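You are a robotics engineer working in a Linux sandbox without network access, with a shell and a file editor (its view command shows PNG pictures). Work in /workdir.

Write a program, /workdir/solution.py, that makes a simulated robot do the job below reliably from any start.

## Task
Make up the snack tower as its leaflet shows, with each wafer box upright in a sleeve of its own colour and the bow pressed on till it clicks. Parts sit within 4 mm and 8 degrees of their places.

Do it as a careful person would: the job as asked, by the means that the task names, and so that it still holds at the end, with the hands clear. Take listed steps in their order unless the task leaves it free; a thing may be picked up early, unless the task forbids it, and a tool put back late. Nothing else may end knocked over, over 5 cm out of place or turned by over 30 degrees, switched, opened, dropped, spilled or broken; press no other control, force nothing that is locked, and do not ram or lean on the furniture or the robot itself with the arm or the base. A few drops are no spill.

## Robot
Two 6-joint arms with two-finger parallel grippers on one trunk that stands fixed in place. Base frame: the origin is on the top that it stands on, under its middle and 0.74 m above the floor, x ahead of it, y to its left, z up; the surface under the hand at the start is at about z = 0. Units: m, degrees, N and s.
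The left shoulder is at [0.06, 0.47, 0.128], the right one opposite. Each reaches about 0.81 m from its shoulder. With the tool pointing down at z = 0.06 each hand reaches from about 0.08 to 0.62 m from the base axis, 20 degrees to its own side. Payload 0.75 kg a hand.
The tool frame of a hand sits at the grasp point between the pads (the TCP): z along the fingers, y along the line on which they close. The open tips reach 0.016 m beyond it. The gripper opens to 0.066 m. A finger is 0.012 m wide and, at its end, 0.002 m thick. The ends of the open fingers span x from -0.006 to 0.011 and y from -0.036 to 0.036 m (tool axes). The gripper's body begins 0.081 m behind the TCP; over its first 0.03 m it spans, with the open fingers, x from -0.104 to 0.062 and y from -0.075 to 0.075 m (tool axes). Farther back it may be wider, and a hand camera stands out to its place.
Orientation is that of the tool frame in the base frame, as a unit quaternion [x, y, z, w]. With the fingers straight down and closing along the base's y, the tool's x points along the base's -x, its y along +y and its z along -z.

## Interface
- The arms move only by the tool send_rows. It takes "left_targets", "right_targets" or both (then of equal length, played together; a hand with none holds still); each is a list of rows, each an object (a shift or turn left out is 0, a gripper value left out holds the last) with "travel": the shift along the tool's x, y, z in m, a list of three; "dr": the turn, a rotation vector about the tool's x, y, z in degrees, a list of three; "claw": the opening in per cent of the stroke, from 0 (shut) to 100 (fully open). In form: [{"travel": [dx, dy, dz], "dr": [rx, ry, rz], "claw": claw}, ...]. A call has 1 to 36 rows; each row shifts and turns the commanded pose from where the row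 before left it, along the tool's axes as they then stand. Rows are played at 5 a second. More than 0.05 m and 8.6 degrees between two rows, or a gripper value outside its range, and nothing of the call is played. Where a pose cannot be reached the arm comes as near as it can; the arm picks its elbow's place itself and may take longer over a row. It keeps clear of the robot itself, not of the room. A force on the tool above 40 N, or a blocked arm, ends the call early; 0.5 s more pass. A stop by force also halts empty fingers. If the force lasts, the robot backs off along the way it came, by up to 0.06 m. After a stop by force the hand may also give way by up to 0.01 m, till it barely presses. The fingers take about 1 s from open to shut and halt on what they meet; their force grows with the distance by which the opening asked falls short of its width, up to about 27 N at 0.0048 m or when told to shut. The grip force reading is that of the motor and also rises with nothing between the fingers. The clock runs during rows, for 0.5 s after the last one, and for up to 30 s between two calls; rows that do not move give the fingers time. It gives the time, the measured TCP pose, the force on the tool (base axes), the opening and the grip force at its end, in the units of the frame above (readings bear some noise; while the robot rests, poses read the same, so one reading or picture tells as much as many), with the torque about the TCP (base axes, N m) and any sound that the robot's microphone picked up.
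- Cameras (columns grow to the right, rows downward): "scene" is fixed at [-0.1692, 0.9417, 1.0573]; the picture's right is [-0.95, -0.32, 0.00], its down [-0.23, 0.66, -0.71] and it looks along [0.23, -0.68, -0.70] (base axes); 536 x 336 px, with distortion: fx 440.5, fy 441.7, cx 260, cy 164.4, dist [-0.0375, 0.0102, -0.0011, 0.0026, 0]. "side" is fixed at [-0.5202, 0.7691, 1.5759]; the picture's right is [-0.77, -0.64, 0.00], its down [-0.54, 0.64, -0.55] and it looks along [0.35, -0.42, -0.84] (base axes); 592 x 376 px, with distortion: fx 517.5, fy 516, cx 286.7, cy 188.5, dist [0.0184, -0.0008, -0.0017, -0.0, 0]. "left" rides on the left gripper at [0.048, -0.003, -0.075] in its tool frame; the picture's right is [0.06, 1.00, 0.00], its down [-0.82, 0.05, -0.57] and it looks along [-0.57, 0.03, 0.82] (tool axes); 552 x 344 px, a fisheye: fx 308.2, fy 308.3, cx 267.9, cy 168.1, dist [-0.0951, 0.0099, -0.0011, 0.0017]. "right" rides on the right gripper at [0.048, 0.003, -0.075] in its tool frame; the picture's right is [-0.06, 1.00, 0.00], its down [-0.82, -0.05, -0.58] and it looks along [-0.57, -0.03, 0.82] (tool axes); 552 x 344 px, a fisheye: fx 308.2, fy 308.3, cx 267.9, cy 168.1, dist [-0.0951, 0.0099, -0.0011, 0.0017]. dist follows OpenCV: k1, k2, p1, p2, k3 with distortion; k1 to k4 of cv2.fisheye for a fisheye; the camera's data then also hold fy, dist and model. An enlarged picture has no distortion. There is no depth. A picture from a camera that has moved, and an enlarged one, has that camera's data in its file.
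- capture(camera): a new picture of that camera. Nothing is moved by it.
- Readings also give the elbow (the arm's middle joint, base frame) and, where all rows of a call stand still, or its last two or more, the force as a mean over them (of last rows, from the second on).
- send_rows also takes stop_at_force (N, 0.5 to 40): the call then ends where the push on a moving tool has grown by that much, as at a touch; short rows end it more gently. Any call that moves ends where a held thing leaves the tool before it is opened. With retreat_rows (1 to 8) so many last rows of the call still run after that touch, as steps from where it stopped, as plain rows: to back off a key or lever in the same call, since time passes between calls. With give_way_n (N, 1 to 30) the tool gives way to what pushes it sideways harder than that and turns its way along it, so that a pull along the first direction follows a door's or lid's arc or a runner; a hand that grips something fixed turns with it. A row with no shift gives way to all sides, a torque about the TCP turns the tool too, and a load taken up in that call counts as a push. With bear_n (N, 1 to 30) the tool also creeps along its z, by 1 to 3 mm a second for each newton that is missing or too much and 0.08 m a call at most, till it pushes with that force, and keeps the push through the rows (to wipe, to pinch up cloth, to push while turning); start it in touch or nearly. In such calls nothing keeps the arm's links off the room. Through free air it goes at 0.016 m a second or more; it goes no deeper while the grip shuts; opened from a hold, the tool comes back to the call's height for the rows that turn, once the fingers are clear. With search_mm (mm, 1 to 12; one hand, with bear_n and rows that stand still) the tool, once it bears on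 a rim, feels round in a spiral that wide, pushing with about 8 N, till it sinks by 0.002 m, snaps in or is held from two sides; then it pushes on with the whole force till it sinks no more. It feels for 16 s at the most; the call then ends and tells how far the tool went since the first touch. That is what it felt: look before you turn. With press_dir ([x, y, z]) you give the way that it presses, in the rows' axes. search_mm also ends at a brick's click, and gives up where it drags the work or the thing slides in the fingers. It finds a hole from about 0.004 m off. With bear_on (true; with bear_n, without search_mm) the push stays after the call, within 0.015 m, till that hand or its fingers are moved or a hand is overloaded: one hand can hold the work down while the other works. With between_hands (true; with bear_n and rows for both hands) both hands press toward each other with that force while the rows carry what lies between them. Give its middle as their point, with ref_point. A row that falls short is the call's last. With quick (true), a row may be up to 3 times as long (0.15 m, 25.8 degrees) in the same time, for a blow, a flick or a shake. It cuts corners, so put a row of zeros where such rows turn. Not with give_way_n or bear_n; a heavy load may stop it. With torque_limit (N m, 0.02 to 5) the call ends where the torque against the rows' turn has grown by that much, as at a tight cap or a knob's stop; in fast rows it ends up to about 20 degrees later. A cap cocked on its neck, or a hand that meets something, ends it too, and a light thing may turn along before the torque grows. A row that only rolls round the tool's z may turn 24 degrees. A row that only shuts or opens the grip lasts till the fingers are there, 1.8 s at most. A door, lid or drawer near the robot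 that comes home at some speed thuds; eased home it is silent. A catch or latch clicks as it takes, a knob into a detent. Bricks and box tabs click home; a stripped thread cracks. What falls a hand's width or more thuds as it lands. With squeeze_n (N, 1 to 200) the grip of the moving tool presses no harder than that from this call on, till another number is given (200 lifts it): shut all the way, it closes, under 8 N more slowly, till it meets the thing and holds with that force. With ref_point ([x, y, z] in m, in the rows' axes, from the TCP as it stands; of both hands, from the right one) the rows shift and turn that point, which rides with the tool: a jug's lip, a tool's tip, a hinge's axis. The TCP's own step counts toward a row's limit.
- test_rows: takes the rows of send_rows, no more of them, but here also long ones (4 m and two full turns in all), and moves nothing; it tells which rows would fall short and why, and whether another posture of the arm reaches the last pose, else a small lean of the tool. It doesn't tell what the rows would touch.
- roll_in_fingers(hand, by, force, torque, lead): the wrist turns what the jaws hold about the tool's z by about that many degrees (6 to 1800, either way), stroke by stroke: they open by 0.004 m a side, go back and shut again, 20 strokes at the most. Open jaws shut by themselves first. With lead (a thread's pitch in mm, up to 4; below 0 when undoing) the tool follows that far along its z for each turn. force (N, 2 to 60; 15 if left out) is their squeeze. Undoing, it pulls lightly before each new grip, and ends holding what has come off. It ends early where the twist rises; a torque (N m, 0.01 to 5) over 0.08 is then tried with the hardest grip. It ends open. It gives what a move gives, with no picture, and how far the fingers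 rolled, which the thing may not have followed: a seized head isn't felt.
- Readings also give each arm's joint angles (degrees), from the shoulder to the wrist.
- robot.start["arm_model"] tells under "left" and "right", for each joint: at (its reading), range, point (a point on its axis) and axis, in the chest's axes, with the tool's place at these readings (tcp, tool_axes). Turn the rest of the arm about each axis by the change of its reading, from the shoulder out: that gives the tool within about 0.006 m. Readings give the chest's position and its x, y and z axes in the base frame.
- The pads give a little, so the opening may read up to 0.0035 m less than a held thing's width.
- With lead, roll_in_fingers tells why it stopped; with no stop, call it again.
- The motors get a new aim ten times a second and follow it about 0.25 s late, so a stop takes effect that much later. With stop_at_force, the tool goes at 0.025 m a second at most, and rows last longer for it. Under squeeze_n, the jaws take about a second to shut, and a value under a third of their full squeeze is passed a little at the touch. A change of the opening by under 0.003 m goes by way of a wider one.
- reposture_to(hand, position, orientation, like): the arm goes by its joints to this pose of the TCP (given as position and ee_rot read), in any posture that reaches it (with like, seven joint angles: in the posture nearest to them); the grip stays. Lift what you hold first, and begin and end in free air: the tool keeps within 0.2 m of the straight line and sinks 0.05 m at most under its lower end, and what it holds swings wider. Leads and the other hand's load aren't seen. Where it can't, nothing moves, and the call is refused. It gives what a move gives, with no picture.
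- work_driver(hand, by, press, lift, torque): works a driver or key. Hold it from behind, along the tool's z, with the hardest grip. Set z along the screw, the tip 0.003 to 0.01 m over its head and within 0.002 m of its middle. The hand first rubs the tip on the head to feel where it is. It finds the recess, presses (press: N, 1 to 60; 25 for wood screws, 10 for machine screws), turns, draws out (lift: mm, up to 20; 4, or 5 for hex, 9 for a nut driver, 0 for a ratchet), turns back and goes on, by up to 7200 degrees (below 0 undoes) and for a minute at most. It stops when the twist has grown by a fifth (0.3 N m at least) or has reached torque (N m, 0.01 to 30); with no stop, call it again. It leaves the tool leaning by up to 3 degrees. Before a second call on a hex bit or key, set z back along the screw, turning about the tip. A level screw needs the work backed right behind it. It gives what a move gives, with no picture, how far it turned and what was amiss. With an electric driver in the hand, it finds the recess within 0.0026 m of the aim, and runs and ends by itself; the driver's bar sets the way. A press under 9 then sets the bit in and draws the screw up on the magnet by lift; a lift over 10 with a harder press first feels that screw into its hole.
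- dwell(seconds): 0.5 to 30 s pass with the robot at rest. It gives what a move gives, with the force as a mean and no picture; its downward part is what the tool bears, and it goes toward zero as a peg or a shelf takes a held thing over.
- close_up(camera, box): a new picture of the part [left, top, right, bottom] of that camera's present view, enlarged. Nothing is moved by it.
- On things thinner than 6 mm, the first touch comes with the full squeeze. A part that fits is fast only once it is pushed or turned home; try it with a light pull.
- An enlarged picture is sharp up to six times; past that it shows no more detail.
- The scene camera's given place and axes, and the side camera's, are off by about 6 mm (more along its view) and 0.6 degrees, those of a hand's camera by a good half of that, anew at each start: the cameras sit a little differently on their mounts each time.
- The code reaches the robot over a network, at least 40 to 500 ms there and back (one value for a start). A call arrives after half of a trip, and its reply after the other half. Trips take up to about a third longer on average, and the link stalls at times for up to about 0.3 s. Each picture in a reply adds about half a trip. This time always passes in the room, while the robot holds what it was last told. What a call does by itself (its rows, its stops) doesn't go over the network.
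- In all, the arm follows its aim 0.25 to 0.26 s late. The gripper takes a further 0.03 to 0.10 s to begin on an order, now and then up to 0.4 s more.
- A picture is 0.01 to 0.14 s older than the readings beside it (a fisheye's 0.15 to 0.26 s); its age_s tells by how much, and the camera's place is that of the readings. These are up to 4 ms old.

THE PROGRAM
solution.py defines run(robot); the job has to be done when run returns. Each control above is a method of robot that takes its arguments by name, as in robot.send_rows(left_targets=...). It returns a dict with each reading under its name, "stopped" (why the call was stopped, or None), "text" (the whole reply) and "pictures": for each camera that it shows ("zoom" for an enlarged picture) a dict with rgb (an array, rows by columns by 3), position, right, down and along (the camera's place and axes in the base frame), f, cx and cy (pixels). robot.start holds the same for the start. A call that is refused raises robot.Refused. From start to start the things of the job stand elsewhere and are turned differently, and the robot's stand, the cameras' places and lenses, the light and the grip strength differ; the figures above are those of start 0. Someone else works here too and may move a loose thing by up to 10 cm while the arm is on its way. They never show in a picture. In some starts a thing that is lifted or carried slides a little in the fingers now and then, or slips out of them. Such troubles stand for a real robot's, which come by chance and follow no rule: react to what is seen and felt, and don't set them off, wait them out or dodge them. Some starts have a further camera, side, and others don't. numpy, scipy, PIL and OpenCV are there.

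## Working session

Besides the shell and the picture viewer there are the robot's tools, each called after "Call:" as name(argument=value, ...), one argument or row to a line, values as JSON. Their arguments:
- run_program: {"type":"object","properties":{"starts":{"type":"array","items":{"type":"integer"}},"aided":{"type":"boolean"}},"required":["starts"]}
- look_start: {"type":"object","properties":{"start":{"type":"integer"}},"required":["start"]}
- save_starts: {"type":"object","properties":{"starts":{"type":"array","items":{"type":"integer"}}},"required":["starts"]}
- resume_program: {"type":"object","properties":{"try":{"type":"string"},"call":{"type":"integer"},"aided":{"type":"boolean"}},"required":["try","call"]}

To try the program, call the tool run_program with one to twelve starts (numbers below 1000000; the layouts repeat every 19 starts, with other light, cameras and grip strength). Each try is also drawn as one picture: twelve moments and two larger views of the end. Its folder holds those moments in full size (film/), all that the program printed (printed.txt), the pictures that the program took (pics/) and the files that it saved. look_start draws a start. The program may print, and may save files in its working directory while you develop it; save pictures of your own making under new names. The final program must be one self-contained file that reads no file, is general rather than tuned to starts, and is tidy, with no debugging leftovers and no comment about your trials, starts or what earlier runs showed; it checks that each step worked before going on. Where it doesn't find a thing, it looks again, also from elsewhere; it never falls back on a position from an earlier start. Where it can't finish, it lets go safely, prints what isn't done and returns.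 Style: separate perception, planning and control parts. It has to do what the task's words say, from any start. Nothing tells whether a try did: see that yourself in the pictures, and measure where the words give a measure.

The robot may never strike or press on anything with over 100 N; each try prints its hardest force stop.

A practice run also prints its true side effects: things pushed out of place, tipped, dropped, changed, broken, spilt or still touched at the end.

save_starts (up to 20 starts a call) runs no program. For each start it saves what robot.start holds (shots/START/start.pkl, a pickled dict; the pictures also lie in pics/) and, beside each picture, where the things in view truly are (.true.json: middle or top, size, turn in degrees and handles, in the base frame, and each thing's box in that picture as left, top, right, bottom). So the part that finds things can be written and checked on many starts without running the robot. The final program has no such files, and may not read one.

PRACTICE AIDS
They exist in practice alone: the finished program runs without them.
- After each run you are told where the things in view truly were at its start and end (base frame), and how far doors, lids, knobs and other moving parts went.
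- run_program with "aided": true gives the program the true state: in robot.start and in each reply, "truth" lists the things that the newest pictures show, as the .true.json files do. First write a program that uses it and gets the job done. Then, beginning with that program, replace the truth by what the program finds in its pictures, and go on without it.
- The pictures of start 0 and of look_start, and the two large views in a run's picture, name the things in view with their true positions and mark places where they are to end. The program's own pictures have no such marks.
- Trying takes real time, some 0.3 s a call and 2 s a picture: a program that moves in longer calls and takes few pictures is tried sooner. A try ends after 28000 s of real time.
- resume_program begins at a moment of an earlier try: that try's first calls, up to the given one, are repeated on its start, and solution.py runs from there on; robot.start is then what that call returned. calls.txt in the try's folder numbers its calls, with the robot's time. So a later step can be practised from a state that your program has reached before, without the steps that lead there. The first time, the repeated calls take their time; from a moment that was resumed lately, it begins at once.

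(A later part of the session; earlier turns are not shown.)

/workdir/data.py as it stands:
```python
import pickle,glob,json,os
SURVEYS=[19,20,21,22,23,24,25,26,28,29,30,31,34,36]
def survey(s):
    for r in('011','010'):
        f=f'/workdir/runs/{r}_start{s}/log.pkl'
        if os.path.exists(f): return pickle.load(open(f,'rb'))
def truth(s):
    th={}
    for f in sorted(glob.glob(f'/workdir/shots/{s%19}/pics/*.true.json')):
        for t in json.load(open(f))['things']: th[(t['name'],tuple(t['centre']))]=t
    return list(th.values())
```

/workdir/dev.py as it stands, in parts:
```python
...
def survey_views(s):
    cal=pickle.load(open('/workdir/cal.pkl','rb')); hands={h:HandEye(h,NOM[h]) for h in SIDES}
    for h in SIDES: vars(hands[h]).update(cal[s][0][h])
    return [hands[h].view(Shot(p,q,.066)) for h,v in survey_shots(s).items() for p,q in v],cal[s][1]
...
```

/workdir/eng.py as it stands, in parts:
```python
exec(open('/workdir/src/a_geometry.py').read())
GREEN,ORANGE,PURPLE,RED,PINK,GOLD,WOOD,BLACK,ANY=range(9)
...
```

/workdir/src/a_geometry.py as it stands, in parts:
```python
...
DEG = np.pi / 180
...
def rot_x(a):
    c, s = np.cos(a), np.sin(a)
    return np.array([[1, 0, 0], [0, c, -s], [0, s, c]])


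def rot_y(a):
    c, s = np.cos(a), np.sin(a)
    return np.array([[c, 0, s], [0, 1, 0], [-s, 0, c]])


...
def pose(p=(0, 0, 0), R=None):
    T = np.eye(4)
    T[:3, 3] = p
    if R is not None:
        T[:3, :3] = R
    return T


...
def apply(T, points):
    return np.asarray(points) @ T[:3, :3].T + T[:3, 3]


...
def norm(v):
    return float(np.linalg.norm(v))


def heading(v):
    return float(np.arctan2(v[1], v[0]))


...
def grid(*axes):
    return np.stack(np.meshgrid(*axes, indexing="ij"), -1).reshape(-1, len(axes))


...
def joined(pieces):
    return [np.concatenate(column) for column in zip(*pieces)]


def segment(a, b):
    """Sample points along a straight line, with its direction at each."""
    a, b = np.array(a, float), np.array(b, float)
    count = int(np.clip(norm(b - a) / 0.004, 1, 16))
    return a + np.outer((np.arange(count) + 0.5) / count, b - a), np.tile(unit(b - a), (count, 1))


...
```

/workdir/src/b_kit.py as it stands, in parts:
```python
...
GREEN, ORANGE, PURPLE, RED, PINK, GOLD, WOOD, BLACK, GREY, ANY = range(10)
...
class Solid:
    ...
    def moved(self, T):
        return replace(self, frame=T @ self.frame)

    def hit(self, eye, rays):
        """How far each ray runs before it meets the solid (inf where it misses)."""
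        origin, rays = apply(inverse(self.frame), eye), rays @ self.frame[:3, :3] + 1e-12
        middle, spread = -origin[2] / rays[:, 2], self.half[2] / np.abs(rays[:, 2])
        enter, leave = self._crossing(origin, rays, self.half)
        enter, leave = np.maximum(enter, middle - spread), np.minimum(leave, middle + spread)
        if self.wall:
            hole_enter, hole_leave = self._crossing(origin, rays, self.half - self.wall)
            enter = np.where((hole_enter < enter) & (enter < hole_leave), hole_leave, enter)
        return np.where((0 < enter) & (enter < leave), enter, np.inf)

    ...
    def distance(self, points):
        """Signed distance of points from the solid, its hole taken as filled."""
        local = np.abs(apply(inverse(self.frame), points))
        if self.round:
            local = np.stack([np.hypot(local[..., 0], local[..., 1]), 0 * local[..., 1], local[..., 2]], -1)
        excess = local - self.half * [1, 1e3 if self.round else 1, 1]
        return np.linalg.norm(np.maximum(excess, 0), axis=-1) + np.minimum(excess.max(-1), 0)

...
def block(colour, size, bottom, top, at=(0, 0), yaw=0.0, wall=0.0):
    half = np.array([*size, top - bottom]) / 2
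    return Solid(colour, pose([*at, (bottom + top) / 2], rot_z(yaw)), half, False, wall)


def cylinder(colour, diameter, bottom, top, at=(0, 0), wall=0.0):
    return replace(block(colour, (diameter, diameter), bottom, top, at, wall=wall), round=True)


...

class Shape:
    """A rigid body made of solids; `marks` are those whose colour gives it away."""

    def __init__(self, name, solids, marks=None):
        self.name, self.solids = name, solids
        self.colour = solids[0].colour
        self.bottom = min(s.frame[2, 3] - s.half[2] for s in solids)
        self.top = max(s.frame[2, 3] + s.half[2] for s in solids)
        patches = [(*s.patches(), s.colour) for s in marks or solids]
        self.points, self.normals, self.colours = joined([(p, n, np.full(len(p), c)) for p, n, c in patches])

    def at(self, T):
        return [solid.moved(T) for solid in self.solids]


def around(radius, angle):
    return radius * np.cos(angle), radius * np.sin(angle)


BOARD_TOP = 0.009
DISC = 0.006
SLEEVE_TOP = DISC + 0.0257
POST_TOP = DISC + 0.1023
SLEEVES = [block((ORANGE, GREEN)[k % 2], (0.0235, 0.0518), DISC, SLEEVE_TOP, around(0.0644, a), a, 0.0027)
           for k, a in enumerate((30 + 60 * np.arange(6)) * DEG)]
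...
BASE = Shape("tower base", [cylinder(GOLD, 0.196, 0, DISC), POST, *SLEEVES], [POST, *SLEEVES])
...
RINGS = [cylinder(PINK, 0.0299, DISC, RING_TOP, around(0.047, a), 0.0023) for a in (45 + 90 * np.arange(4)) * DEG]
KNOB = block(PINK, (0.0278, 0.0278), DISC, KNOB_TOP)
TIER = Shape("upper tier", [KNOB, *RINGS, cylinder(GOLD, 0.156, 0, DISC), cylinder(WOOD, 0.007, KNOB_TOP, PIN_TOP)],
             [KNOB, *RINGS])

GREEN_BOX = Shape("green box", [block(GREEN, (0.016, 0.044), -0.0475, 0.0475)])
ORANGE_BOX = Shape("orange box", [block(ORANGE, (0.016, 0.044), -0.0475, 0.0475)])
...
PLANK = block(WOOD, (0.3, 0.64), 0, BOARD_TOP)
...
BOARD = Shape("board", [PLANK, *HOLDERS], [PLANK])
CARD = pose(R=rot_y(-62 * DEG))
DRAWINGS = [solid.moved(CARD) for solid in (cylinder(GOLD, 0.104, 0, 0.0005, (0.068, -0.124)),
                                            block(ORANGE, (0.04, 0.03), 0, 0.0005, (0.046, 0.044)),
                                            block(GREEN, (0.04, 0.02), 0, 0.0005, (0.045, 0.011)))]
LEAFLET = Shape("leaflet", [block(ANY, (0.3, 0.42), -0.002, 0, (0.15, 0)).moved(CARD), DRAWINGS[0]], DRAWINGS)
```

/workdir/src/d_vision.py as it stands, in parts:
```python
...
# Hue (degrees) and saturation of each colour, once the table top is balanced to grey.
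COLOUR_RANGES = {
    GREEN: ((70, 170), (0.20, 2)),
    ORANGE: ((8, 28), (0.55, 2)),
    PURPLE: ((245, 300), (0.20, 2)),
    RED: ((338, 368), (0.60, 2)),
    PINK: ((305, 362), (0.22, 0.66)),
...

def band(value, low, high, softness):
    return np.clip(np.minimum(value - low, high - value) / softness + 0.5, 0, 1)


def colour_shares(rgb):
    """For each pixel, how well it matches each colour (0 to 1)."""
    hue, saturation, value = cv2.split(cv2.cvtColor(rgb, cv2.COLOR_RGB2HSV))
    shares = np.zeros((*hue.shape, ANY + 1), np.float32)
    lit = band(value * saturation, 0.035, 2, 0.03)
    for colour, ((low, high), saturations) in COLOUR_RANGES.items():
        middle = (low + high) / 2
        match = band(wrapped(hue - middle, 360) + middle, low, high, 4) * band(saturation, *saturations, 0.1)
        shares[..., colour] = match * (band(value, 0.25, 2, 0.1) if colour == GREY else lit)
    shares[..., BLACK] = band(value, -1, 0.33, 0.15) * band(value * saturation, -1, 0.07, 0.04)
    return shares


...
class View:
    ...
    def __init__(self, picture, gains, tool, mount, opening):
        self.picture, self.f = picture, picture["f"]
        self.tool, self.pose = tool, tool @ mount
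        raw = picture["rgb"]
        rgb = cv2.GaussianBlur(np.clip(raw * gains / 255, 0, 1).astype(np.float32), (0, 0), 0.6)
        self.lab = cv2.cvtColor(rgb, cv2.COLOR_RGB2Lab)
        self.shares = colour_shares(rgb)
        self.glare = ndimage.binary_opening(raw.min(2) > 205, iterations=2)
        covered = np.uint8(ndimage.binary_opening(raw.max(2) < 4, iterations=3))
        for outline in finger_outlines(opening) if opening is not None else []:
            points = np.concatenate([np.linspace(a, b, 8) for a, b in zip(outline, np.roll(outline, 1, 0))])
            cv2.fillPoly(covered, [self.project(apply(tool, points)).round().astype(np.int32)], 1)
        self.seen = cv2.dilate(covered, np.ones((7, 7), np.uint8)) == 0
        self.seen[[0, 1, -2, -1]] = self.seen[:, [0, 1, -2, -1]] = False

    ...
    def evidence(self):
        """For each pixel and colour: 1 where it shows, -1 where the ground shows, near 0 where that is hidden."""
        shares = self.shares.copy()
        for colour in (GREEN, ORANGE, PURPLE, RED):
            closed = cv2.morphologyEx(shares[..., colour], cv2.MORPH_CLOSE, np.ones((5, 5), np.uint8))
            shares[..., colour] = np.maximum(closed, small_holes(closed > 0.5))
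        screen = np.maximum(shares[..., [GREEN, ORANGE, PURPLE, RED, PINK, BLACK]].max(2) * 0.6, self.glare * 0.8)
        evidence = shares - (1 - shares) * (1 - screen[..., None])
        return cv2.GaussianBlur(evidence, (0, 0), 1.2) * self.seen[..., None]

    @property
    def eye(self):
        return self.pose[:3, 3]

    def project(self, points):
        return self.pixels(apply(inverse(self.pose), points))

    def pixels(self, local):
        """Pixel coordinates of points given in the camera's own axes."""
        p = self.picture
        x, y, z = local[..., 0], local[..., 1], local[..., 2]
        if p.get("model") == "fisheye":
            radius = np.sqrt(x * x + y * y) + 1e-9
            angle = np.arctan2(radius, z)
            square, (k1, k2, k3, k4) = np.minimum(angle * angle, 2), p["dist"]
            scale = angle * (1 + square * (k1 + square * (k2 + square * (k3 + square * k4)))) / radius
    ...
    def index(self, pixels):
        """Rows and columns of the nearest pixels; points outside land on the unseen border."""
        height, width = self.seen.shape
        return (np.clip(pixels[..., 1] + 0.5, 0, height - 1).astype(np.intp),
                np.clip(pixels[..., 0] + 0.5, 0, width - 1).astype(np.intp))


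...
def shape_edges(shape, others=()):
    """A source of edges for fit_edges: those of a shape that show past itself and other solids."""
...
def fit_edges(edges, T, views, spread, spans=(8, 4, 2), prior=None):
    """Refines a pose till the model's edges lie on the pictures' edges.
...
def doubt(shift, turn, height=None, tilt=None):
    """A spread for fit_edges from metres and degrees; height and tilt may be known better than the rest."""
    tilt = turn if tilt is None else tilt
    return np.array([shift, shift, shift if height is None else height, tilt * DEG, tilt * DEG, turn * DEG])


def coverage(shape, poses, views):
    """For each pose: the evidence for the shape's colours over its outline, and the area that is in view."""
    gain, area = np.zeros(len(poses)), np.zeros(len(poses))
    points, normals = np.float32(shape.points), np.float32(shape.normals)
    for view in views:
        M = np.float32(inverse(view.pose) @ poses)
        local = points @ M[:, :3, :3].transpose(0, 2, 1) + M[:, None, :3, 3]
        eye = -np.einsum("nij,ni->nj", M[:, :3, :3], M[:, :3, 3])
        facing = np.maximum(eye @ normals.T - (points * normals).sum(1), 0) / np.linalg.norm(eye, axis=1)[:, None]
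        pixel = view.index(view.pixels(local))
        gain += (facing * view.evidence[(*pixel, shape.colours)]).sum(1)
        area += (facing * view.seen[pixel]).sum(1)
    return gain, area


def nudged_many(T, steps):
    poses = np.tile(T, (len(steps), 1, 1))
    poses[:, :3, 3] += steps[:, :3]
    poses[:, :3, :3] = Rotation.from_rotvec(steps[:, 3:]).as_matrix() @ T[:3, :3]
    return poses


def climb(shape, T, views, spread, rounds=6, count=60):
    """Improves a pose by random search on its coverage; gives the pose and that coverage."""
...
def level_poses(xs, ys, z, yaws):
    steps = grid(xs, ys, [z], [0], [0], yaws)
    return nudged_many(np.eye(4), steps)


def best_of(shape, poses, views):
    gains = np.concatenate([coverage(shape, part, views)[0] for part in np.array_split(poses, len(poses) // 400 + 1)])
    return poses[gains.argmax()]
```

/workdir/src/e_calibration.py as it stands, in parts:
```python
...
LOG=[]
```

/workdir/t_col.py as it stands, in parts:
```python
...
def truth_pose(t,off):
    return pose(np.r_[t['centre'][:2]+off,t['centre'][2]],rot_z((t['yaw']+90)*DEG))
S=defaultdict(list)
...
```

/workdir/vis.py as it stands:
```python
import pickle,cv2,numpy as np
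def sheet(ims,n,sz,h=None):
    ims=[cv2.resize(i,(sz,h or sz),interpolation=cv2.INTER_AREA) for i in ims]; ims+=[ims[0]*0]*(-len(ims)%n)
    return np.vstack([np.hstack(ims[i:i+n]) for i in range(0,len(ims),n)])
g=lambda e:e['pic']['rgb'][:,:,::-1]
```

```bash
cd /workdir && export OMP_NUM_THREADS=1 OPENBLAS_NUM_THREADS=1 && sed -i "s/(t\['yaw'\]+90)/(t.get('yaw',0)+90)/" t_col.py && python3 t_col.py
```

```text
base     GREEN    3432 H [ 45.  64.  88.  99. 103.] S [0.42 0.52 0.6  0.73 0.84] V [0.07 0.1  0.16 0.25 0.33] medH 83.0 96.0 medS 0.57 0.62
base     ORANGE   3145 H [15. 18. 21. 23. 27.] S [0.68 0.79 0.85 0.93 0.98] V [0.15 0.19 0.27 0.41 0.55] medH 19.0 21.0 medS 0.83 0.88
base     PINK    11335 H [-20. -16. -10.   1.  29.] S [0.28 0.37 0.45 0.47 0.53] V [0.22 0.35 0.53 0.74 0.86] medH -11.0 -8.0 medS 0.44 0.46
base     GOLD    17639 H [31. 36. 46. 53. 61.] S [0.05 0.24 0.63 0.73 0.76] V [0.34 0.56 0.89 0.99 1.  ] medH 41.0 49.0 medS 0.42 0.68
box      GREEN    6455 H [ 32.  47.  84. 104. 106.] S [0.16 0.34 0.51 0.64 0.71] V [0.17 0.26 0.4  0.55 0.68] medH 69.0 97.0 medS 0.42 0.57
box      ORANGE   7416 H [18. 20. 23. 27. 33.] S [0.3  0.58 0.75 0.85 0.9 ] V [0.33 0.46 0.6  0.82 0.93] medH 22.0 24.0 medS 0.67 0.79
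ribbon b RED       734 H [-2. -2. -1.  1. 23.] S [0.25 0.51 0.69 0.83 0.94] V [0.19 0.3  0.51 0.68 0.8 ] medH -1.0 1.0 medS 0.59 0.74
table    GREY    55272 H [-301. -198. -142.  -38.   28.] S [0.   0.01 0.01 0.03 0.35] V [0.21 0.4  0.55 0.65 0.74] medH -159.0 -104.0 medS 0.01 0.02
tower ki WOOD   169744 H [28. 29. 31. 34. 38.] S [0.3  0.38 0.43 0.47 0.5 ] V [0.29 0.54 0.67 0.77 0.85] medH 30.0 36.0 medS 0.40 0.44
tower le GOLD     5535 H [-54.  21.  34.  35.  36.] S [0.37 0.57 0.67 0.69 0.72] V [0.23 0.36 0.45 0.53 0.64] medH 34.0 35.0 medS 0.66 0.68
tower le ANY     40438 H [-9. 21. 31. 35. 69.] S [0.04 0.09 0.14 0.44 0.68] V [0.24 0.43 0.68 0.8  0.87] medH 25.0 34.0 medS 0.09 0.16
tube     PURPLE   3399 H [-92. -91. -84. -48.  -2.] S [0.17 0.26 0.39 0.5  0.54] V [0.17 0.23 0.34 0.52 0.68] medH -90.0 -66.0 medS 0.37 0.43
upper ti PINK     2555 H [-18. -16. -12.  -7.  14.] S [0.34 0.38 0.44 0.47 0.54] V [0.23 0.3  0.45 0.72 0.83] medH -13.0 -11.0 medS 0.43 0.46
upper ti GOLD    16024 H [32. 35. 42. 50. 57.] S [0.14 0.41 0.68 0.73 0.74] V [0.42 0.61 0.82 0.97 1.  ] medH 37.0 48.0 medS 0.59 0.71
upper ti WOOD        3 H [-12.  -7.   6.  22.  27.] S [0.37 0.37 0.37 0.47 0.51] V [0.45 0.48 0.57 0.69 0.74] medH -13.0 28.0 medS 0.37 0.52
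```

```bash
cd /workdir && export OMP_NUM_THREADS=1 OPENBLAS_NUM_THREADS=1 && python3 - <<'EOF'
s=open('src/d_vision.py').read()
a=s.index('COLOUR_RANGES = {'); b=s.index('def band')
s=s[:a]+'''COLOUR_RANGES = [
    (GREEN, (62, 150), (0.20, 2)),
    (ORANGE, (10, 28), (0.58, 2)),
    (ORANGE, (10, 24), (0.25, 2)),
    (PURPLE, (250, 305), (0.16, 2)),
    (RED, (352, 368), (0.52, 2)),
    (PINK, (330, 357), (0.24, 0.58)),
    (GOLD, (30, 66), (0.57, 2)),
    (GOLD, (43, 66), (0.20, 2)),
    (WOOD, (26, 41), (0.27, 0.55)),
    (GREY, (-180, 540), (-1, 0.12)),
]


'''+s[b:]
s=s.replace("for colour, ((low, high), saturations) in COLOUR_RANGES.items():","for colour, (low, high), saturations in COLOUR_RANGES:")
s=s.replace("        shares[..., colour] = match * (band(value, 0.25, 2, 0.1) if colour == GREY else lit)",
"        match *= band(value, 0.25, 2, 0.1) if colour == GREY else lit\n        shares[..., colour] = np.maximum(shares[..., colour], match)")
s=s.replace("self.shares = colour_shares(rgb)","self.shares = np.float16(colour_shares(rgb))")
s=s.replace("shares = self.shares.copy()","shares = np.float32(self.shares)")
s=s.replace("return cv2.GaussianBlur(evidence, (0, 0), 1.2) * self.seen[..., None]","return np.float16(cv2.GaussianBlur(evidence, (0, 0), 1.2) * self.seen[..., None])")
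s=s.replace('''    @property
    def eye(self):''','''    def explain(self, solids):
        """Takes what known solids cover out of the evidence."""
        mask = np.zeros(self.seen.shape, np.uint8)
        for solid in solids:
            pixels = self.project(solid.corners).clip(-2000, 2000)
            if solid.half.max() > 0.1:
                cv2.fillPoly(mask, [np.int32(self.project(densified(solid.corners[:4], 12)).clip(-2000, 2000))], 1)
            else:
                cv2.fillConvexPoly(mask, cv2.convexHull(np.int32(pixels.round())), 1)
        self.evidence[cv2.dilate(mask, np.ones((5, 5), np.uint8)) > 0] = 0

    def shows(self, points):
        return self.seen[self.index(self.project(points))]

    @property
    def eye(self):''')
s=s.replace('''            points = np.concatenate([np.linspace(a, b, 8) for a, b in zip(outline, np.roll(outline, 1, 0))])
            cv2.fillPoly(covered, [self.project(apply(tool, points)).round().astype(np.int32)], 1)''','''            cv2.fillPoly(covered, [np.int32(self.project(apply(tool, densified(outline, 8))).round())], 1)''')
open('src/d_vision.py','w').write(s)
s=open('src/a_geometry.py').read()
s=s.replace('''def segment(a, b):''','''def densified(polygon, count):
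    return np.concatenate([np.linspace(a, b, count, endpoint=False) for a, b in zip(polygon, np.roll(polygon, -1, 0))])


def segment(a, b):''')
open('src/a_geometry.py','w').write(s)
s=open('src/b_kit.py').read()
s=s.replace('''    def hit(self, eye, rays):''','''    @property
    def corners(self):
        """Points round the lower and then round the upper face."""
        a = np.arange(16) * np.pi / 8
        ring = np.c_[np.cos(a), np.sin(a)] if self.round else [(1, 1), (-1, 1), (-1, -1), (1, -1)]
        return apply(self.frame, [(x, y, z) for z in (-1, 1) for x, y in ring] * self.half)

    def hit(self, eye, rays):''')
a=s.index('class Shape'); b=s.index('def around')
s=s[:a]+'''class Shape:
    """A rigid body made of solids.

    marks are the solids whose colour gives it away, rests the orientations in which it can lie on the table,
    and period the turn about its own z after which it looks the same (0 for a round thing).
    """

    def __init__(self, name, solids, marks=None, rests=(), period=2 * np.pi):
        self.name, self.solids, self.period = name, solids, period
        self.rests, self.colour = [np.eye(3), *rests], solids[0].colour
        self.corners = np.concatenate([solid.corners for solid in solids])
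        self.bottom, self.top = self.corners[:, 2].min(), self.corners[:, 2].max()
        patches = [(*s.patches(), s.colour) for s in marks or solids]
        self.points, self.normals, self.colours = joined([(p, n, np.full(len(p), c)) for p, n, c in patches])

    def at(self, T):
        return [solid.moved(T) for solid in self.solids]

    def resting(self, R, xy, ground):
        """The pose with the orientation R whose lowest point touches the ground."""
        return pose([*xy, ground - (self.corners @ R[2]).min()], R)


'''+s[b:]
s=s.replace("             [KNOB, *RINGS])","             [KNOB, *RINGS], period=90 * DEG)")
a=s.index('GREEN_BOX'); b=s.index('PLANK =')
s=s[:a]+'''GREEN_BOX, ORANGE_BOX = (Shape(f"{name} box", [block(colour, (0.016, 0.044), -0.0475, 0.0475)], None,
                               [rot_y(90 * DEG), rot_x(90 * DEG)], np.pi)
                         for name, colour in (("green", GREEN), ("orange", ORANGE)))
TUBE = Shape("tube", [cylinder(PURPLE, 0.022, -0.038, 0.038)], None, [rot_y(90 * DEG)], 0)
BOW = Shape("bow", [cylinder(RED, 0.038, 0.024, 0.038), cylinder(RED, 0.026, 0.038, 0.046), cylinder(RED, 0.019, 0, 0.024)],
            None, [rot_y(70 * DEG)], 0)

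'''+s[b:]
open('src/b_kit.py','w').write(s)
EOF
cat > src/f_finding.py <<'EOF'


# ======================================================================
# Perception: finding the things on the table
# ======================================================================

TABLE_X, TABLE_Y = np.arange(-0.14, 0.68, 0.008), np.arange(-0.56, 0.56, 0.008)


@dataclass(eq=False)
class Thing:
    shape: Shape
    pose: np.ndarray

    @property
    def solids(self):
        return self.shape.at(self.pose)

    @property
    def middle(self):
        return apply(self.pose, [0, 0, (self.shape.bottom + self.shape.top) / 2])


def solids_of(things):
    return [solid for thing in things for solid in thing.solids]


def match(shape, T, views):
    """How well the shape's colours show at a pose, from -1 to 1; 0 where nothing of it is seen."""
    gain, area = coverage(shape, T[None], views)
    return gain[0] / (area[0] + 1e-4)


def votes(colour, points, views):
    """For each point, how far the views agree that it has this colour."""
    total, count = 0.0, 0.7
    for view in views:
        evidence = np.float32(view.evidence[(*view.index(view.project(points)), colour)])
        total, count = total + evidence, count + np.abs(evidence)
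    return total / count


def seeds(colour, views):
    """Places on the table where something of this colour may be, the likeliest first."""
    points = grid(TABLE_X, TABLE_Y, [0.012, 0.04])
    score = votes(colour, points, views).reshape(len(TABLE_X), len(TABLE_Y), 2)
    score = ndimage.gaussian_filter(np.maximum(score + 0.1, 0), (1.3, 1.3, 0))
    peaks = (score == ndimage.maximum_filter(score, (4, 4, 3))) & (score > 0.04)
    return points[peaks.ravel()][np.argsort(-score[peaks])]


def rough_pose(shape, seed, views):
    """The best of the ways in which a shape can rest near a seed."""
    shifts, found = np.arange(-2, 3) * 0.009, []
    for R in shape.rests:
        period = shape.period if R[2, 2] > 0.99 else 2 * np.pi if shape is BOW else np.pi
        steps = grid(shifts, shifts, [0], [0], [0], np.arange(0, period + 1e-6, 16 * DEG))
        centred = seed[:2] - R[:2, 2] * (shape.bottom + shape.top) / 2
        T = best_of(shape, nudged_many(shape.resting(R, centred, BOARD_TOP / 2), steps), views)
        found.append(climb(shape, T, views, doubt(0.005, 8, 0.003, 1 if R[2, 2] > 0.99 else 5)))
    return max(found, key=lambda entry: entry[1])[0]


def refit(thing, views, others, shift=0.005, spans=(6, 4, 2)):
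    """Fits a thing that is roughly known; one that stands upright is kept so."""
    near = [other for other in others if other is not thing and norm(other.middle - thing.middle) < 0.2]
    spread = doubt(shift, 8, 0.003, 0.5 if thing.pose[2, 2] > 0.998 else 5)
    return fit_edges(shape_edges(thing.shape, solids_of(near)), thing.pose, views, spread, spans)


def find_parts(shape, count, views, known):
    """Up to `count` more things of this shape; what they cover is taken out of the views' evidence."""
    found = []
    for seed in seeds(shape.colour, views)[:count + 8]:
        showing = [view for view in views if view.shows(seed)]
        showing = sorted(showing, key=lambda view: norm(view.eye - seed))[:8]
        if len(found) == count or votes(shape.colour, seed + grid(*[[-0.006, 0, 0.006]] * 3), showing).max() < 0.2:
            continue
        thing = Thing(shape, rough_pose(shape, seed, showing))
        fit = refit(thing, showing, known + found)
        thing.pose = fit.pose if shape is not BOW else thing.pose
        gain, area = coverage(shape, thing.pose[None], showing)
        LOG.append((shape.name, thing.pose[:3, 3], fit.quality, gain[0] / area[0], gain[0], len(showing)))
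        if gain[0] > 0.3 * area[0]:
            found.append(thing)
            for view in views:
                view.explain(thing.solids)
    return found


def find_board(views, base):
    x, y = base.pose[:2, 3]
    poses = level_poses(x + np.arange(-0.16, 0.16, 0.02), y + np.arange(-0.16, 0.16, 0.02), 0, np.radians([-10, 0, 10]))
    T, _ = climb(BOARD, best_of(BOARD, poses, views[::2]), views[::2], doubt(0.012, 4, 0, 0))
    return fit_edges(shape_edges(Shape("plank", [PLANK])), T, views, doubt(0.02, 4, 1e-4, 0.01), (12, 6, 3))


def find_leaflet(views):
    poses = level_poses(np.arange(0.3, 0.75, 0.015), np.arange(-0.3, 0.3, 0.015), 0, np.radians([-15, 0, 15]))
    T, _ = climb(LEAFLET, best_of(LEAFLET, poses, views), views, doubt(0.008, 5, 0, 0), rounds=10)
    return fit_edges(shape_edges(LEAFLET), T, views, doubt(0.01, 3, 1e-4, 0.01), (6, 3))
EOF
cat > t_find.py <<'EOF'
from dev import *
import dev
out={}
for s in map(int,sys.argv[1:]) if len(sys.argv)>1 else SURVEYS:
    V,B=survey_views(s); tr=truth(s); off=B[:2,3]-[t for t in tr if t['name']=='tower base'][0]['centre'][:2]
    t0=time.time(); dev.LOG.clear(); base=Thing(BASE,B); T={t['name']:t for t in tr}
    [v.evidence for v in V]; t1=time.time()
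    for v in V: v.explain(base.solids)
    lf=find_leaflet(V); bd=find_board(V,base); t2=time.time()
    for v in V: v.explain(LEAFLET.at(lf.pose))
    known=[base]
    for sh,n in((TIER,1),(GREEN_BOX,3),(ORANGE_BOX,3),(TUBE,4),(BOW,1)): known+=find_parts(sh,n,V,known)
    e=lambda p,n:((p[:2]-off-T[n]['centre'][:2])*1e3).round()
    print(s,'t %.1f %.1f %.1f'%(t1-t0,t2-t1,time.time()-t2),'leaf',e(apply(lf.pose,[.0965,0,0]),'tower leaflet'),round(heading(lf.pose[:,0])/DEG-90-T['tower leaflet']['yaw'],1),'%.2f %.2f'%(lf.quality,match(LEAFLET,lf.pose,V)),'board',e(bd.pose[:,3],'tower kit board'),round(heading(bd.pose[:,0])/DEG,1),'%.2f'%bd.quality,'n',len(known)-1)
    o=[]
    for name,p,q,m,g_,n in dev.LOG:
        k=[k for k in known if np.allclose(k.pose[:3,3],p)]; mid=k[0].middle if k else p
        t=min(tr,key=lambda t:norm(mid-np.r_[off,0]-t['centre'])); d=norm(mid-np.r_[off,0]-t['centre'])*1e3
        tilt=np.arccos(abs(k[0].pose[2,2]))/DEG if k else 0; bad=d>8 or abs(tilt-min(t.get('tilt',0),180-t.get('tilt',0)))>10
        o.append('%s%s%d:q%.2f/m%.2f/%d%s'%('' if k else '-',name[:2],d,q,m,n,'!'+str((p*1e3).round())+str(round(tilt)) if bad and k else ''))
    print('   ',' '.join(o)); out[s]=[(k.shape.name,k.pose) for k in known]+[('leaflet',lf.pose),('board',bd.pose)]
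if len(sys.argv)==1: pickle.dump(out,open('found.pkl','wb'))
EOF
python3 t_find.py
```

```text
19 t 2.6 3.1 4.4 leaf [ 2. -0.] -0.4 0.72 0.00 board [-0.  0.] 0.4 0.54 n 12
    up2:q0.46/m0.43/7 gr3:q0.66/m0.91/5 gr2:q0.67/m0.43/5 gr3:q0.75/m0.80/4 or2:q0.64/m0.66/5 or1:q0.56/m0.71/6 or2:q0.62/m0.84/7 tu3:q0.67/m0.78/5 tu3:q0.69/m0.75/6 tu1:q0.80/m0.71/5 tu1:q0.67/m0.55/4 bo6:q0.50/m0.69/6
20 t 2.5 3.4 3.2 leaf [ 3. -7.] -2.0 0.68 0.00 board [-1. -0.] -0.5 0.57 n 10
    up4:q0.61/m0.59/4 gr4:q0.65/m0.67/8 gr3:q0.69/m0.40/7 gr5:q0.54/m0.38/5 or2:q0.64/m0.95/5 or4:q0.72/m0.90/4 or3:q0.63/m0.55/6 tu4:q0.65/m0.82/5 tu3:q0.68/m0.75/7 -tu18:q0.18/m0.00/8 -tu4:q0.42/m-0.08/8 bo7:q0.48/m0.80/6
21 t 2.6 3.7 4.2 leaf [ 1. -2.] -0.5 0.72 0.00 board [-1.  1.] 0.1 0.56 n 11
    up2:q0.56/m0.50/7 gr1:q0.44/m0.61/6 gr5:q0.48/m0.61/6 gr2:q0.67/m0.59/4 or5:q0.49/m0.57/4 or2:q0.60/m0.87/6 or2:q0.59/m0.78/6 tu1:q0.60/m0.75/7 tu1:q0.57/m0.72/8 tu0:q0.61/m0.71/5 -tu3:q0.45/m0.23/7 bo7:q0.36/m0.55/6![566. 327.  22.]89
22 t 2.1 3.1 4.1 leaf [ 2. -4.] -0.5 0.63 0.00 board [-0.  1.] -0.1 0.51 n 10
    up4:q0.43/m0.46/7 gr4:q0.51/m0.66/7 gr2:q0.55/m0.61/8 gr4:q0.57/m0.45/5 or4:q0.72/m0.97/6 or4:q0.60/m0.67/3 or3:q0.66/m0.55/6 tu6:q0.57/m0.79/7 tu3:q0.61/m0.70/8 -tu3:q0.45/m0.10/6 -tu3:q0.41/m0.06/8 bo8:q0.47/m0.69/6![420. -56.   2.]1
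23 t 1.7 2.6 3.1 leaf [ 4. -1.] -0.7 0.68 0.00 board [1. 1.] 0.4 0.46 n 11
    up4:q0.48/m0.51/7 gr4:q0.56/m0.39/8 gr3:q0.70/m0.52/6 gr3:q0.46/m0.45/7 or3:q0.71/m0.75/4 or3:q0.49/m0.85/8 or2:q0.60/m0.92/7 tu5:q0.63/m0.83/4 tu2:q0.51/m0.67/7 tu4:q0.82/m0.68/3 bo7:q0.44/m0.78/8
24 t 1.8 2.7 2.8 leaf [ 1. -1.] -0.4 0.72 0.00 board [-0. -0.] 0.2 0.62 n 10
    up2:q0.49/m0.49/7 gr1:q0.72/m0.82/4 gr1:q0.50/m0.56/5 -gr1:q0.40/m0.23/7 or1:q0.67/m0.81/5 or1:q0.59/m0.92/7 or2:q0.77/m0.91/5 tu4:q0.72/m0.84/4 tu2:q0.58/m0.82/6 tu2:q0.73/m0.73/5 bo6:q0.52/m0.74/5
25 t 2.1 3.0 3.0 leaf [ 2. -2.] -1.1 0.79 0.00 board [ 0. -0.] 0.1 0.51 n 10
    up1:q0.42/m0.43/6 gr2:q0.62/m0.84/7 gr1:q0.58/m0.84/5 gr2:q0.64/m0.57/7 or2:q0.72/m0.90/5 or1:q0.62/m0.80/8 or2:q0.63/m0.81/6 tu4:q0.71/m0.72/2 -tu1:q0.47/m0.17/8 tu1:q0.54/m0.34/8 bo8:q0.41/m0.44/8![449. 118.   2.]1
26 t 1.8 2.4 3.0 leaf [ 2. -1.] -0.4 0.74 0.00 board [-1.  1.] 0.4 0.57 n 10
    up1:q0.43/m0.44/7 gr4:q0.58/m0.35/3 gr4:q0.71/m0.79/7 gr3:q0.56/m0.57/7 or3:q0.74/m0.97/5 or3:q0.66/m0.90/8 or3:q0.58/m0.85/6 tu2:q0.60/m0.82/5 tu3:q0.60/m0.67/5 -tu1:q0.42/m0.10/8 bo7:q0.49/m0.80/7
28 t 2.0 2.4 3.1 leaf [ 4. -0.] -0.2 0.67 0.00 board [1. 1.] 0.6 0.43 n 10
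    up5:q0.41/m0.38/6 gr3:q0.54/m0.64/4 gr3:q0.40/m0.49/8 -gr2:q0.40/m0.25/7 or35:q0.18/m0.65/6![397.  32.  35.]89 or4:q0.65/m0.33/6 or0:q0.50/m0.86/8 tu3:q0.57/m0.83/8 tu3:q0.53/m0.70/8 tu3:q0.74/m0.74/3 bo6:q0.44/m0.59/6
29 t 1.7 2.5 3.0 leaf [ 3. -0.] -0.3 0.62 0.00 board [-0.  1.] 0.6 0.52 n 9
    up5:q0.46/m0.41/7 gr4:q0.59/m0.93/5 gr4:q0.49/m0.70/8 -gr2:q0.40/m0.24/8 or3:q0.67/m0.91/6 or3:q0.55/m0.89/8 or2:q0.48/m0.90/7 tu6:q0.43/m0.86/8 tu4:q0.43/m0.63/5 bo4:q0.40/m0.56/6
30 t 1.8 2.3 2.9 leaf [4. 0.] -0.8 0.74 0.00 board [1. 1.] 0.5 0.52 n 11
    up4:q0.52/m0.50/7 gr4:q0.75/m0.88/6 gr4:q0.45/m0.36/8 -gr14:q0.38/m0.09/7 or2:q0.62/m0.88/7 or4:q0.62/m0.58/7 or3:q0.61/m0.88/7 tu5:q0.62/m0.85/5 tu5:q0.65/m0.59/6 tu5:q0.59/m0.73/4 tu4:q0.77/m0.74/3 bo9:q0.40/m0.73/6![284. 211.   1.]1Traceback (most recent call last):
  File "/workdir/t_find.py", line 14, in <module>
    print(s,'t %.1f %.1f %.1f'%(t1-t0,t2-t1,time.time()-t2),'leaf',e(apply(lf.pose,[.0965,0,0]),'tower leaflet'),round(heading(lf.pose[:,0])/DEG-90-T['tower leaflet']['yaw'],1),'%.2f %.2f'%(lf.quality,match(LEAFLET,lf.pose,V)),'board',e(bd.pose[:,3],'tower kit board'),round(heading(bd.pose[:,0])/DEG,1),'%.2f'%bd.quality,'n',len(known)-1)
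                                                                   ~^^^^^^^^^^^^^^^^^^^^^^^^^^^^^^^^^^^^^^^^^^^^
  File "/workdir/t_find.py", line 13, in <lambda>
    e=lambda p,n:((p[:2]-off-T[n]['centre'][:2])*1e3).round()
                             ~^^^
KeyError: 'tower leaflet'
```

```bash
cd /workdir && export OMP_NUM_THREADS=1 OPENBLAS_NUM_THREADS=1 && python3 - <<'EOF'
s=open('src/d_vision.py').read()
a=s.index('    def explain'); b=s.index('    def shows')
s=s[:a]+'''    def explain(self, solids):
        """Takes the colours of known solids out of the evidence."""
        for solid in solids:
            mask = np.zeros(self.seen.shape, np.uint8)
            cv2.fillConvexPoly(mask, cv2.convexHull(np.int32(self.project(solid.corners).clip(-999, 999).round())), 1)
            self.evidence[cv2.dilate(mask, np.ones((5, 5), np.uint8)) > 0, solid.colour] = 0

'''+s[b:]
s=s.replace('''        pixel = view.index(view.pixels(local))
        gain += (facing * view.evidence[(*pixel, shape.colours)]).sum(1)
        area += (facing * view.seen[pixel]).sum(1)''','''        evidence = facing * view.evidence[(*view.index(view.pixels(local)), shape.colours)]
        gain, area = gain + evidence.sum(1), area + np.abs(evidence).sum(1)''')
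s=s.replace("and the area that is in view","and the area that tells anything")
open('src/d_vision.py','w').write(s)
s=open('src/b_kit.py').read()
s=s.replace('''LEAFLET = Shape("leaflet", [block(ANY, (0.3, 0.42), -0.002, 0, (0.15, 0)).moved(CARD), DRAWINGS[0]], DRAWINGS)''',
'''LEAFLET = Shape("leaflet", [block(ANY, (0.3, 0.42), -0.17, 0, (0.15, 0)).moved(CARD), DRAWINGS[0]], DRAWINGS)''')
open('src/b_kit.py','w').write(s)
s=open('src/f_finding.py').read()
s=s.replace('''    for seed in seeds(shape.colour, views)[:count + 8]:
''','''    places = seeds(shape.colour, views)
    for seed in places[distance_from(solids_of(known), places) > 0.002][:count + 8]:
''')
s=s.replace('''def match(shape''','''def distance_from(solids, points):
    return np.min([solid.distance(points) for solid in solids], axis=0)


def match(shape''')
s=s.replace("return fit_edges(shape_edges(LEAFLET), T,","face = Shape(\"card\", [block(ANY, (0.3, 0.42), -0.002, 0, (0.15, 0)).moved(CARD), DRAWINGS[0]])\n    return fit_edges(shape_edges(face), T,")
open('src/f_finding.py','w').write(s)
s=open('t_find.py').read()
s=s.replace("    for v in V: v.explain(LEAFLET.at(lf.pose))\n    known=[base]","    known=[base,Thing(LEAFLET,lf.pose)]; T.setdefault('tower leaflet',dict(centre=[0,0,0],yaw=0))").replace("len(known)-1","len(known)-2").replace("[('leaflet',lf.pose),('board',bd.pose)]","[('board',bd.pose)]")
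open('t_find.py','w').write(s)
EOF
python3 t_find.py
```

```text
19 t 1.8 2.2 2.5 leaf [ 2. -0.] -0.4 0.72 0.73 board [-0.  0.] 0.4 0.54 n 12
    up2:q0.46/m0.62/7 gr3:q0.66/m0.98/5 gr2:q0.66/m0.95/5 gr3:q0.75/m0.89/4 or2:q0.64/m0.83/5 or1:q0.56/m0.81/6 or2:q0.62/m0.95/7 tu3:q0.67/m0.94/5 tu3:q0.69/m0.92/6 tu1:q0.80/m0.93/5 tu1:q0.67/m0.75/4 bo7:q0.50/m0.88/6Traceback (most recent call last):
  File "/workdir/t_find.py", line 11, in <module>
    for sh,n in((TIER,1),(GREEN_BOX,3),(ORANGE_BOX,3),(TUBE,4),(BOW,1)): known+=find_parts(sh,n,V,known)
                                                                                ~~~~~~~~~~^^^^^^^^^^^^^^
  File "/workdir/src/f_finding.py", line 82, in find_parts
    if len(found) == count or votes(shape.colour, seed + grid(*[[-0.006, 0, 0.006]] * 3), showing).max() < 0.2:
                              ^^^^^^^^^^^^^^^^^^^^^^^^^^^^^^^^^^^^^^^^^^^^^^^^^^^^^^^^^^^^^^^^^^^^^^^^
AttributeError: 'float' object has no attribute 'max'
```

```bash
cd /workdir && export OMP_NUM_THREADS=1 OPENBLAS_NUM_THREADS=1 && sed -i 's/total, count = 0.0, 0.7/total, count = np.zeros(len(points)), 0.7/' src/f_finding.py && python3 t_find.py | sed 's/t [0-9. ]*leaf/leaf/'
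```

```text
19 leaf [ 2. -0.] -0.4 0.72 0.73 board [-0.  0.] 0.4 0.54 n 12
    up2:q0.46/m0.62/7 gr3:q0.66/m0.98/5 gr2:q0.66/m0.95/5 gr3:q0.75/m0.89/4 or2:q0.64/m0.83/5 or1:q0.56/m0.81/6 or2:q0.62/m0.95/7 tu3:q0.67/m0.94/5 tu3:q0.69/m0.92/6 tu1:q0.80/m0.93/5 tu1:q0.67/m0.75/4 bo7:q0.50/m0.88/6
20 leaf [ 3. -7.] -2.0 0.68 0.71 board [-1. -0.] -0.5 0.57 n 10
    up4:q0.61/m0.83/4 gr4:q0.65/m0.75/8 gr3:q0.69/m0.83/7 gr5:q0.54/m0.51/5 or2:q0.64/m0.98/5 or4:q0.72/m0.95/4 or3:q0.63/m0.90/6 tu4:q0.65/m0.96/5 tu3:q0.68/m0.94/7 bo7:q0.48/m0.96/6
21 leaf [ 1. -2.] -0.5 0.72 0.70 board [-1.  1.] 0.1 0.56 n 12
    up2:q0.56/m0.73/7 gr1:q0.44/m0.72/6 gr5:q0.48/m0.71/6 gr2:q0.69/m0.72/4 or5:q0.49/m0.65/4 or2:q0.60/m0.96/6 or2:q0.60/m0.94/6 tu1:q0.60/m0.93/7 tu1:q0.57/m0.89/8 tu0:q0.61/m0.91/5 tu3:q0.45/m0.32/7 bo5:q0.50/m0.74/6
22 leaf [ 2. -4.] -0.5 0.63 0.71 board [-0.  1.] -0.1 0.51 n 11
    up4:q0.43/m0.68/7 gr4:q0.51/m0.75/7 gr2:q0.55/m0.75/8 gr4:q0.57/m0.67/5 or4:q0.72/m1.00/6 or4:q0.60/m0.79/3 or28:q0.25/m0.61/2![ 419. -504.   11.]88 tu6:q0.57/m0.94/7 tu3:q0.61/m0.90/8 tu2:q0.46/m0.40/6 -tu3:q0.41/m0.18/8 bo8:q0.48/m0.89/6![421. -55.   2.]1
23 leaf [ 4. -1.] -0.7 0.68 0.69 board [1. 1.] 0.4 0.46 n 11
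    up4:q0.48/m0.75/7 gr4:q0.55/m0.74/8 gr3:q0.70/m0.62/6 gr3:q0.46/m0.52/7 or3:q0.71/m0.97/4 or3:q0.49/m0.95/8 or2:q0.60/m0.96/7 tu5:q0.63/m0.97/4 tu2:q0.51/m0.82/7 tu4:q0.80/m0.97/3 bo7:q0.44/m0.92/8
24 leaf [ 1. -1.] -0.4 0.72 0.72 board [-0. -0.] 0.2 0.62 n 11
    up2:q0.49/m0.70/7 gr1:q0.72/m0.91/4 gr1:q0.50/m0.66/5 gr1:q0.40/m0.32/7 or1:q0.68/m1.00/5 or1:q0.57/m0.99/7 or2:q0.77/m1.00/5 tu4:q0.72/m0.99/4 tu2:q0.58/m0.96/6 tu2:q0.73/m0.95/5 bo6:q0.52/m0.88/5
25 leaf [ 2. -2.] -1.1 0.79 0.64 board [ 0. -0.] 0.1 0.51 n 11
    up1:q0.42/m0.62/6 gr2:q0.63/m0.88/7 gr1:q0.58/m0.97/5 gr2:q0.64/m0.69/7 or2:q0.72/m0.98/5 or1:q0.61/m0.85/8 or2:q0.63/m0.93/6 tu2:q0.70/m0.88/2 tu1:q0.54/m0.47/8 tu1:q0.47/m0.50/8 bo8:q0.40/m0.64/8![449. 116.   2.]1
26 leaf [ 2. -1.] -0.4 0.74 0.63 board [-1.  1.] 0.5 0.57 n 11
    up1:q0.43/m0.64/7 gr4:q0.58/m0.45/3 gr4:q0.71/m0.90/7 gr3:q0.56/m0.69/7 or3:q0.74/m1.00/5 or3:q0.66/m0.97/8 or3:q0.57/m0.98/6 tu2:q0.60/m0.95/5 tu3:q0.60/m0.87/5 tu1:q0.42/m0.34/8 bo8:q0.49/m0.95/7![244. 145.   3.]1
28 leaf [ 4. -0.] -0.2 0.67 0.70 board [1. 1.] 0.6 0.43 n 11
    up5:q0.41/m0.56/6 gr3:q0.54/m0.72/4 gr3:q0.40/m0.57/8 gr2:q0.40/m0.35/7 or3:q0.56/m0.98/6 or4:q0.65/m0.99/6 or0:q0.50/m0.96/8 tu3:q0.57/m0.96/8 tu3:q0.53/m0.89/8 tu3:q0.74/m0.96/3 -tu4:q0.45/m0.14/5 bo6:q0.43/m0.75/6
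29 leaf [ 3. -0.] -0.3 0.62 0.70 board [-0.  1.] 0.6 0.52 n 10
    up5:q0.46/m0.60/7 gr4:q0.59/m0.97/5 gr4:q0.49/m0.81/8 -gr115:q0.19/m-0.53/8 gr2:q0.41/m0.31/8 or3:q0.67/m0.98/6 or3:q0.55/m0.99/8 or2:q0.48/m0.98/7 tu6:q0.43/m0.98/8 tu4:q0.43/m0.82/5 bo7:q0.41/m0.87/6
30 leaf [4. 0.] -0.8 0.74 0.71 board [1. 1.] 0.5 0.52 n 12
    up4:q0.52/m0.74/7 gr4:q0.75/m0.96/6 gr4:q0.45/m0.47/8 gr14:q0.38/m0.31/7![187. 410.   5.]83 or2:q0.62/m0.95/7 or4:q0.63/m0.95/7 or3:q0.61/m0.94/7 tu5:q0.62/m0.98/5 tu5:q0.65/m0.77/6 tu5:q0.59/m0.92/4 tu4:q0.77/m0.93/3 bo9:q0.40/m0.89/6![284. 211.   1.]1
31 leaf [584. -96.] -89.3 0.80 0.72 board [1. 1.] 0.6 0.49 n 12
    up3:q0.50/m0.69/6 gr3:q0.70/m0.90/6 gr1:q0.59/m0.74/7 gr4:q0.53/m0.79/8 or5:q0.65/m0.97/6 or2:q0.70/m1.00/6 or2:q0.73/m1.00/6 tu4:q0.64/m0.97/6 tu2:q0.60/m0.90/5 tu3:q0.44/m0.35/6 tu4:q0.40/m0.37/7 bo7:q0.49/m0.79/7Traceback (most recent call last):
  File "/workdir/t_find.py", line 13, in <module>
    print(s,'t %.1f %.1f %.1f'%(t1-t0,t2-t1,time.time()-t2),'leaf',e(apply(lf.pose,[.0965,0,0]),'tower leaflet'),round(heading(lf.pose[:,0])/DEG-90-T['tower leaflet']['yaw'],1),'%.2f %.2f'%(lf.quality,match(LEAFLET,lf.pose,V)),'board',e(bd.pose[:,3],'tower kit board'),round(heading(bd.pose[:,0])/DEG,1),'%.2f'%bd.quality,'n',len(known)-2)
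                                                                                                                                                                                                                                           ~^^^^^^^^^^^^^^^^^^^^^^^^^^^^^^^^
  File "/workdir/t_find.py", line 12, in <lambda>
    e=lambda p,n:((p[:2]-off-T[n]['centre'][:2])*1e3).round()
                             ~^^^
KeyError: 'tower kit board'
```

```bash
cd /workdir && export OMP_NUM_THREADS=1 OPENBLAS_NUM_THREADS=1 && cat > t_b.py <<'EOF'
from dev import *
rows=[]
for s,p,c in ((20,(.425,-.069,.047),PURPLE),(22,(.228,.098,.047),PURPLE),(24,(.302,.153,.057),GREEN),(29,(.182,-.364,.011),PURPLE),(28,(.403,.003,.057),GREEN)):
    V,B=survey_views(s); tr=truth(s); p=np.array(p)+np.r_[B[:2,3]-[t for t in tr if t['name']=='tower base'][0]['centre'][:2],0]; r=[]
    for v in sorted([v for v in V if v.shows(p)],key=lambda v:norm(v.eye-p))[:7]:
        u=tuple(v.project(p)); a=cv2.getRectSubPix(v.picture['rgb'][:,:,::-1].copy(),(80,80),u); b=cv2.getRectSubPix(np.uint8(127+127*np.float32(v.evidence[...,c])),(80,80),u)
        r.append(np.hstack([a,cv2.cvtColor(b,cv2.COLOR_GRAY2BGR)]))
    rows+=r+[np.zeros((80,160,3),np.uint8)]*(7-len(r))
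cv2.imwrite('v/m.png',sheet(rows,7,260,130))
EOF
python3 t_b.py
```

```text
(no output)
```

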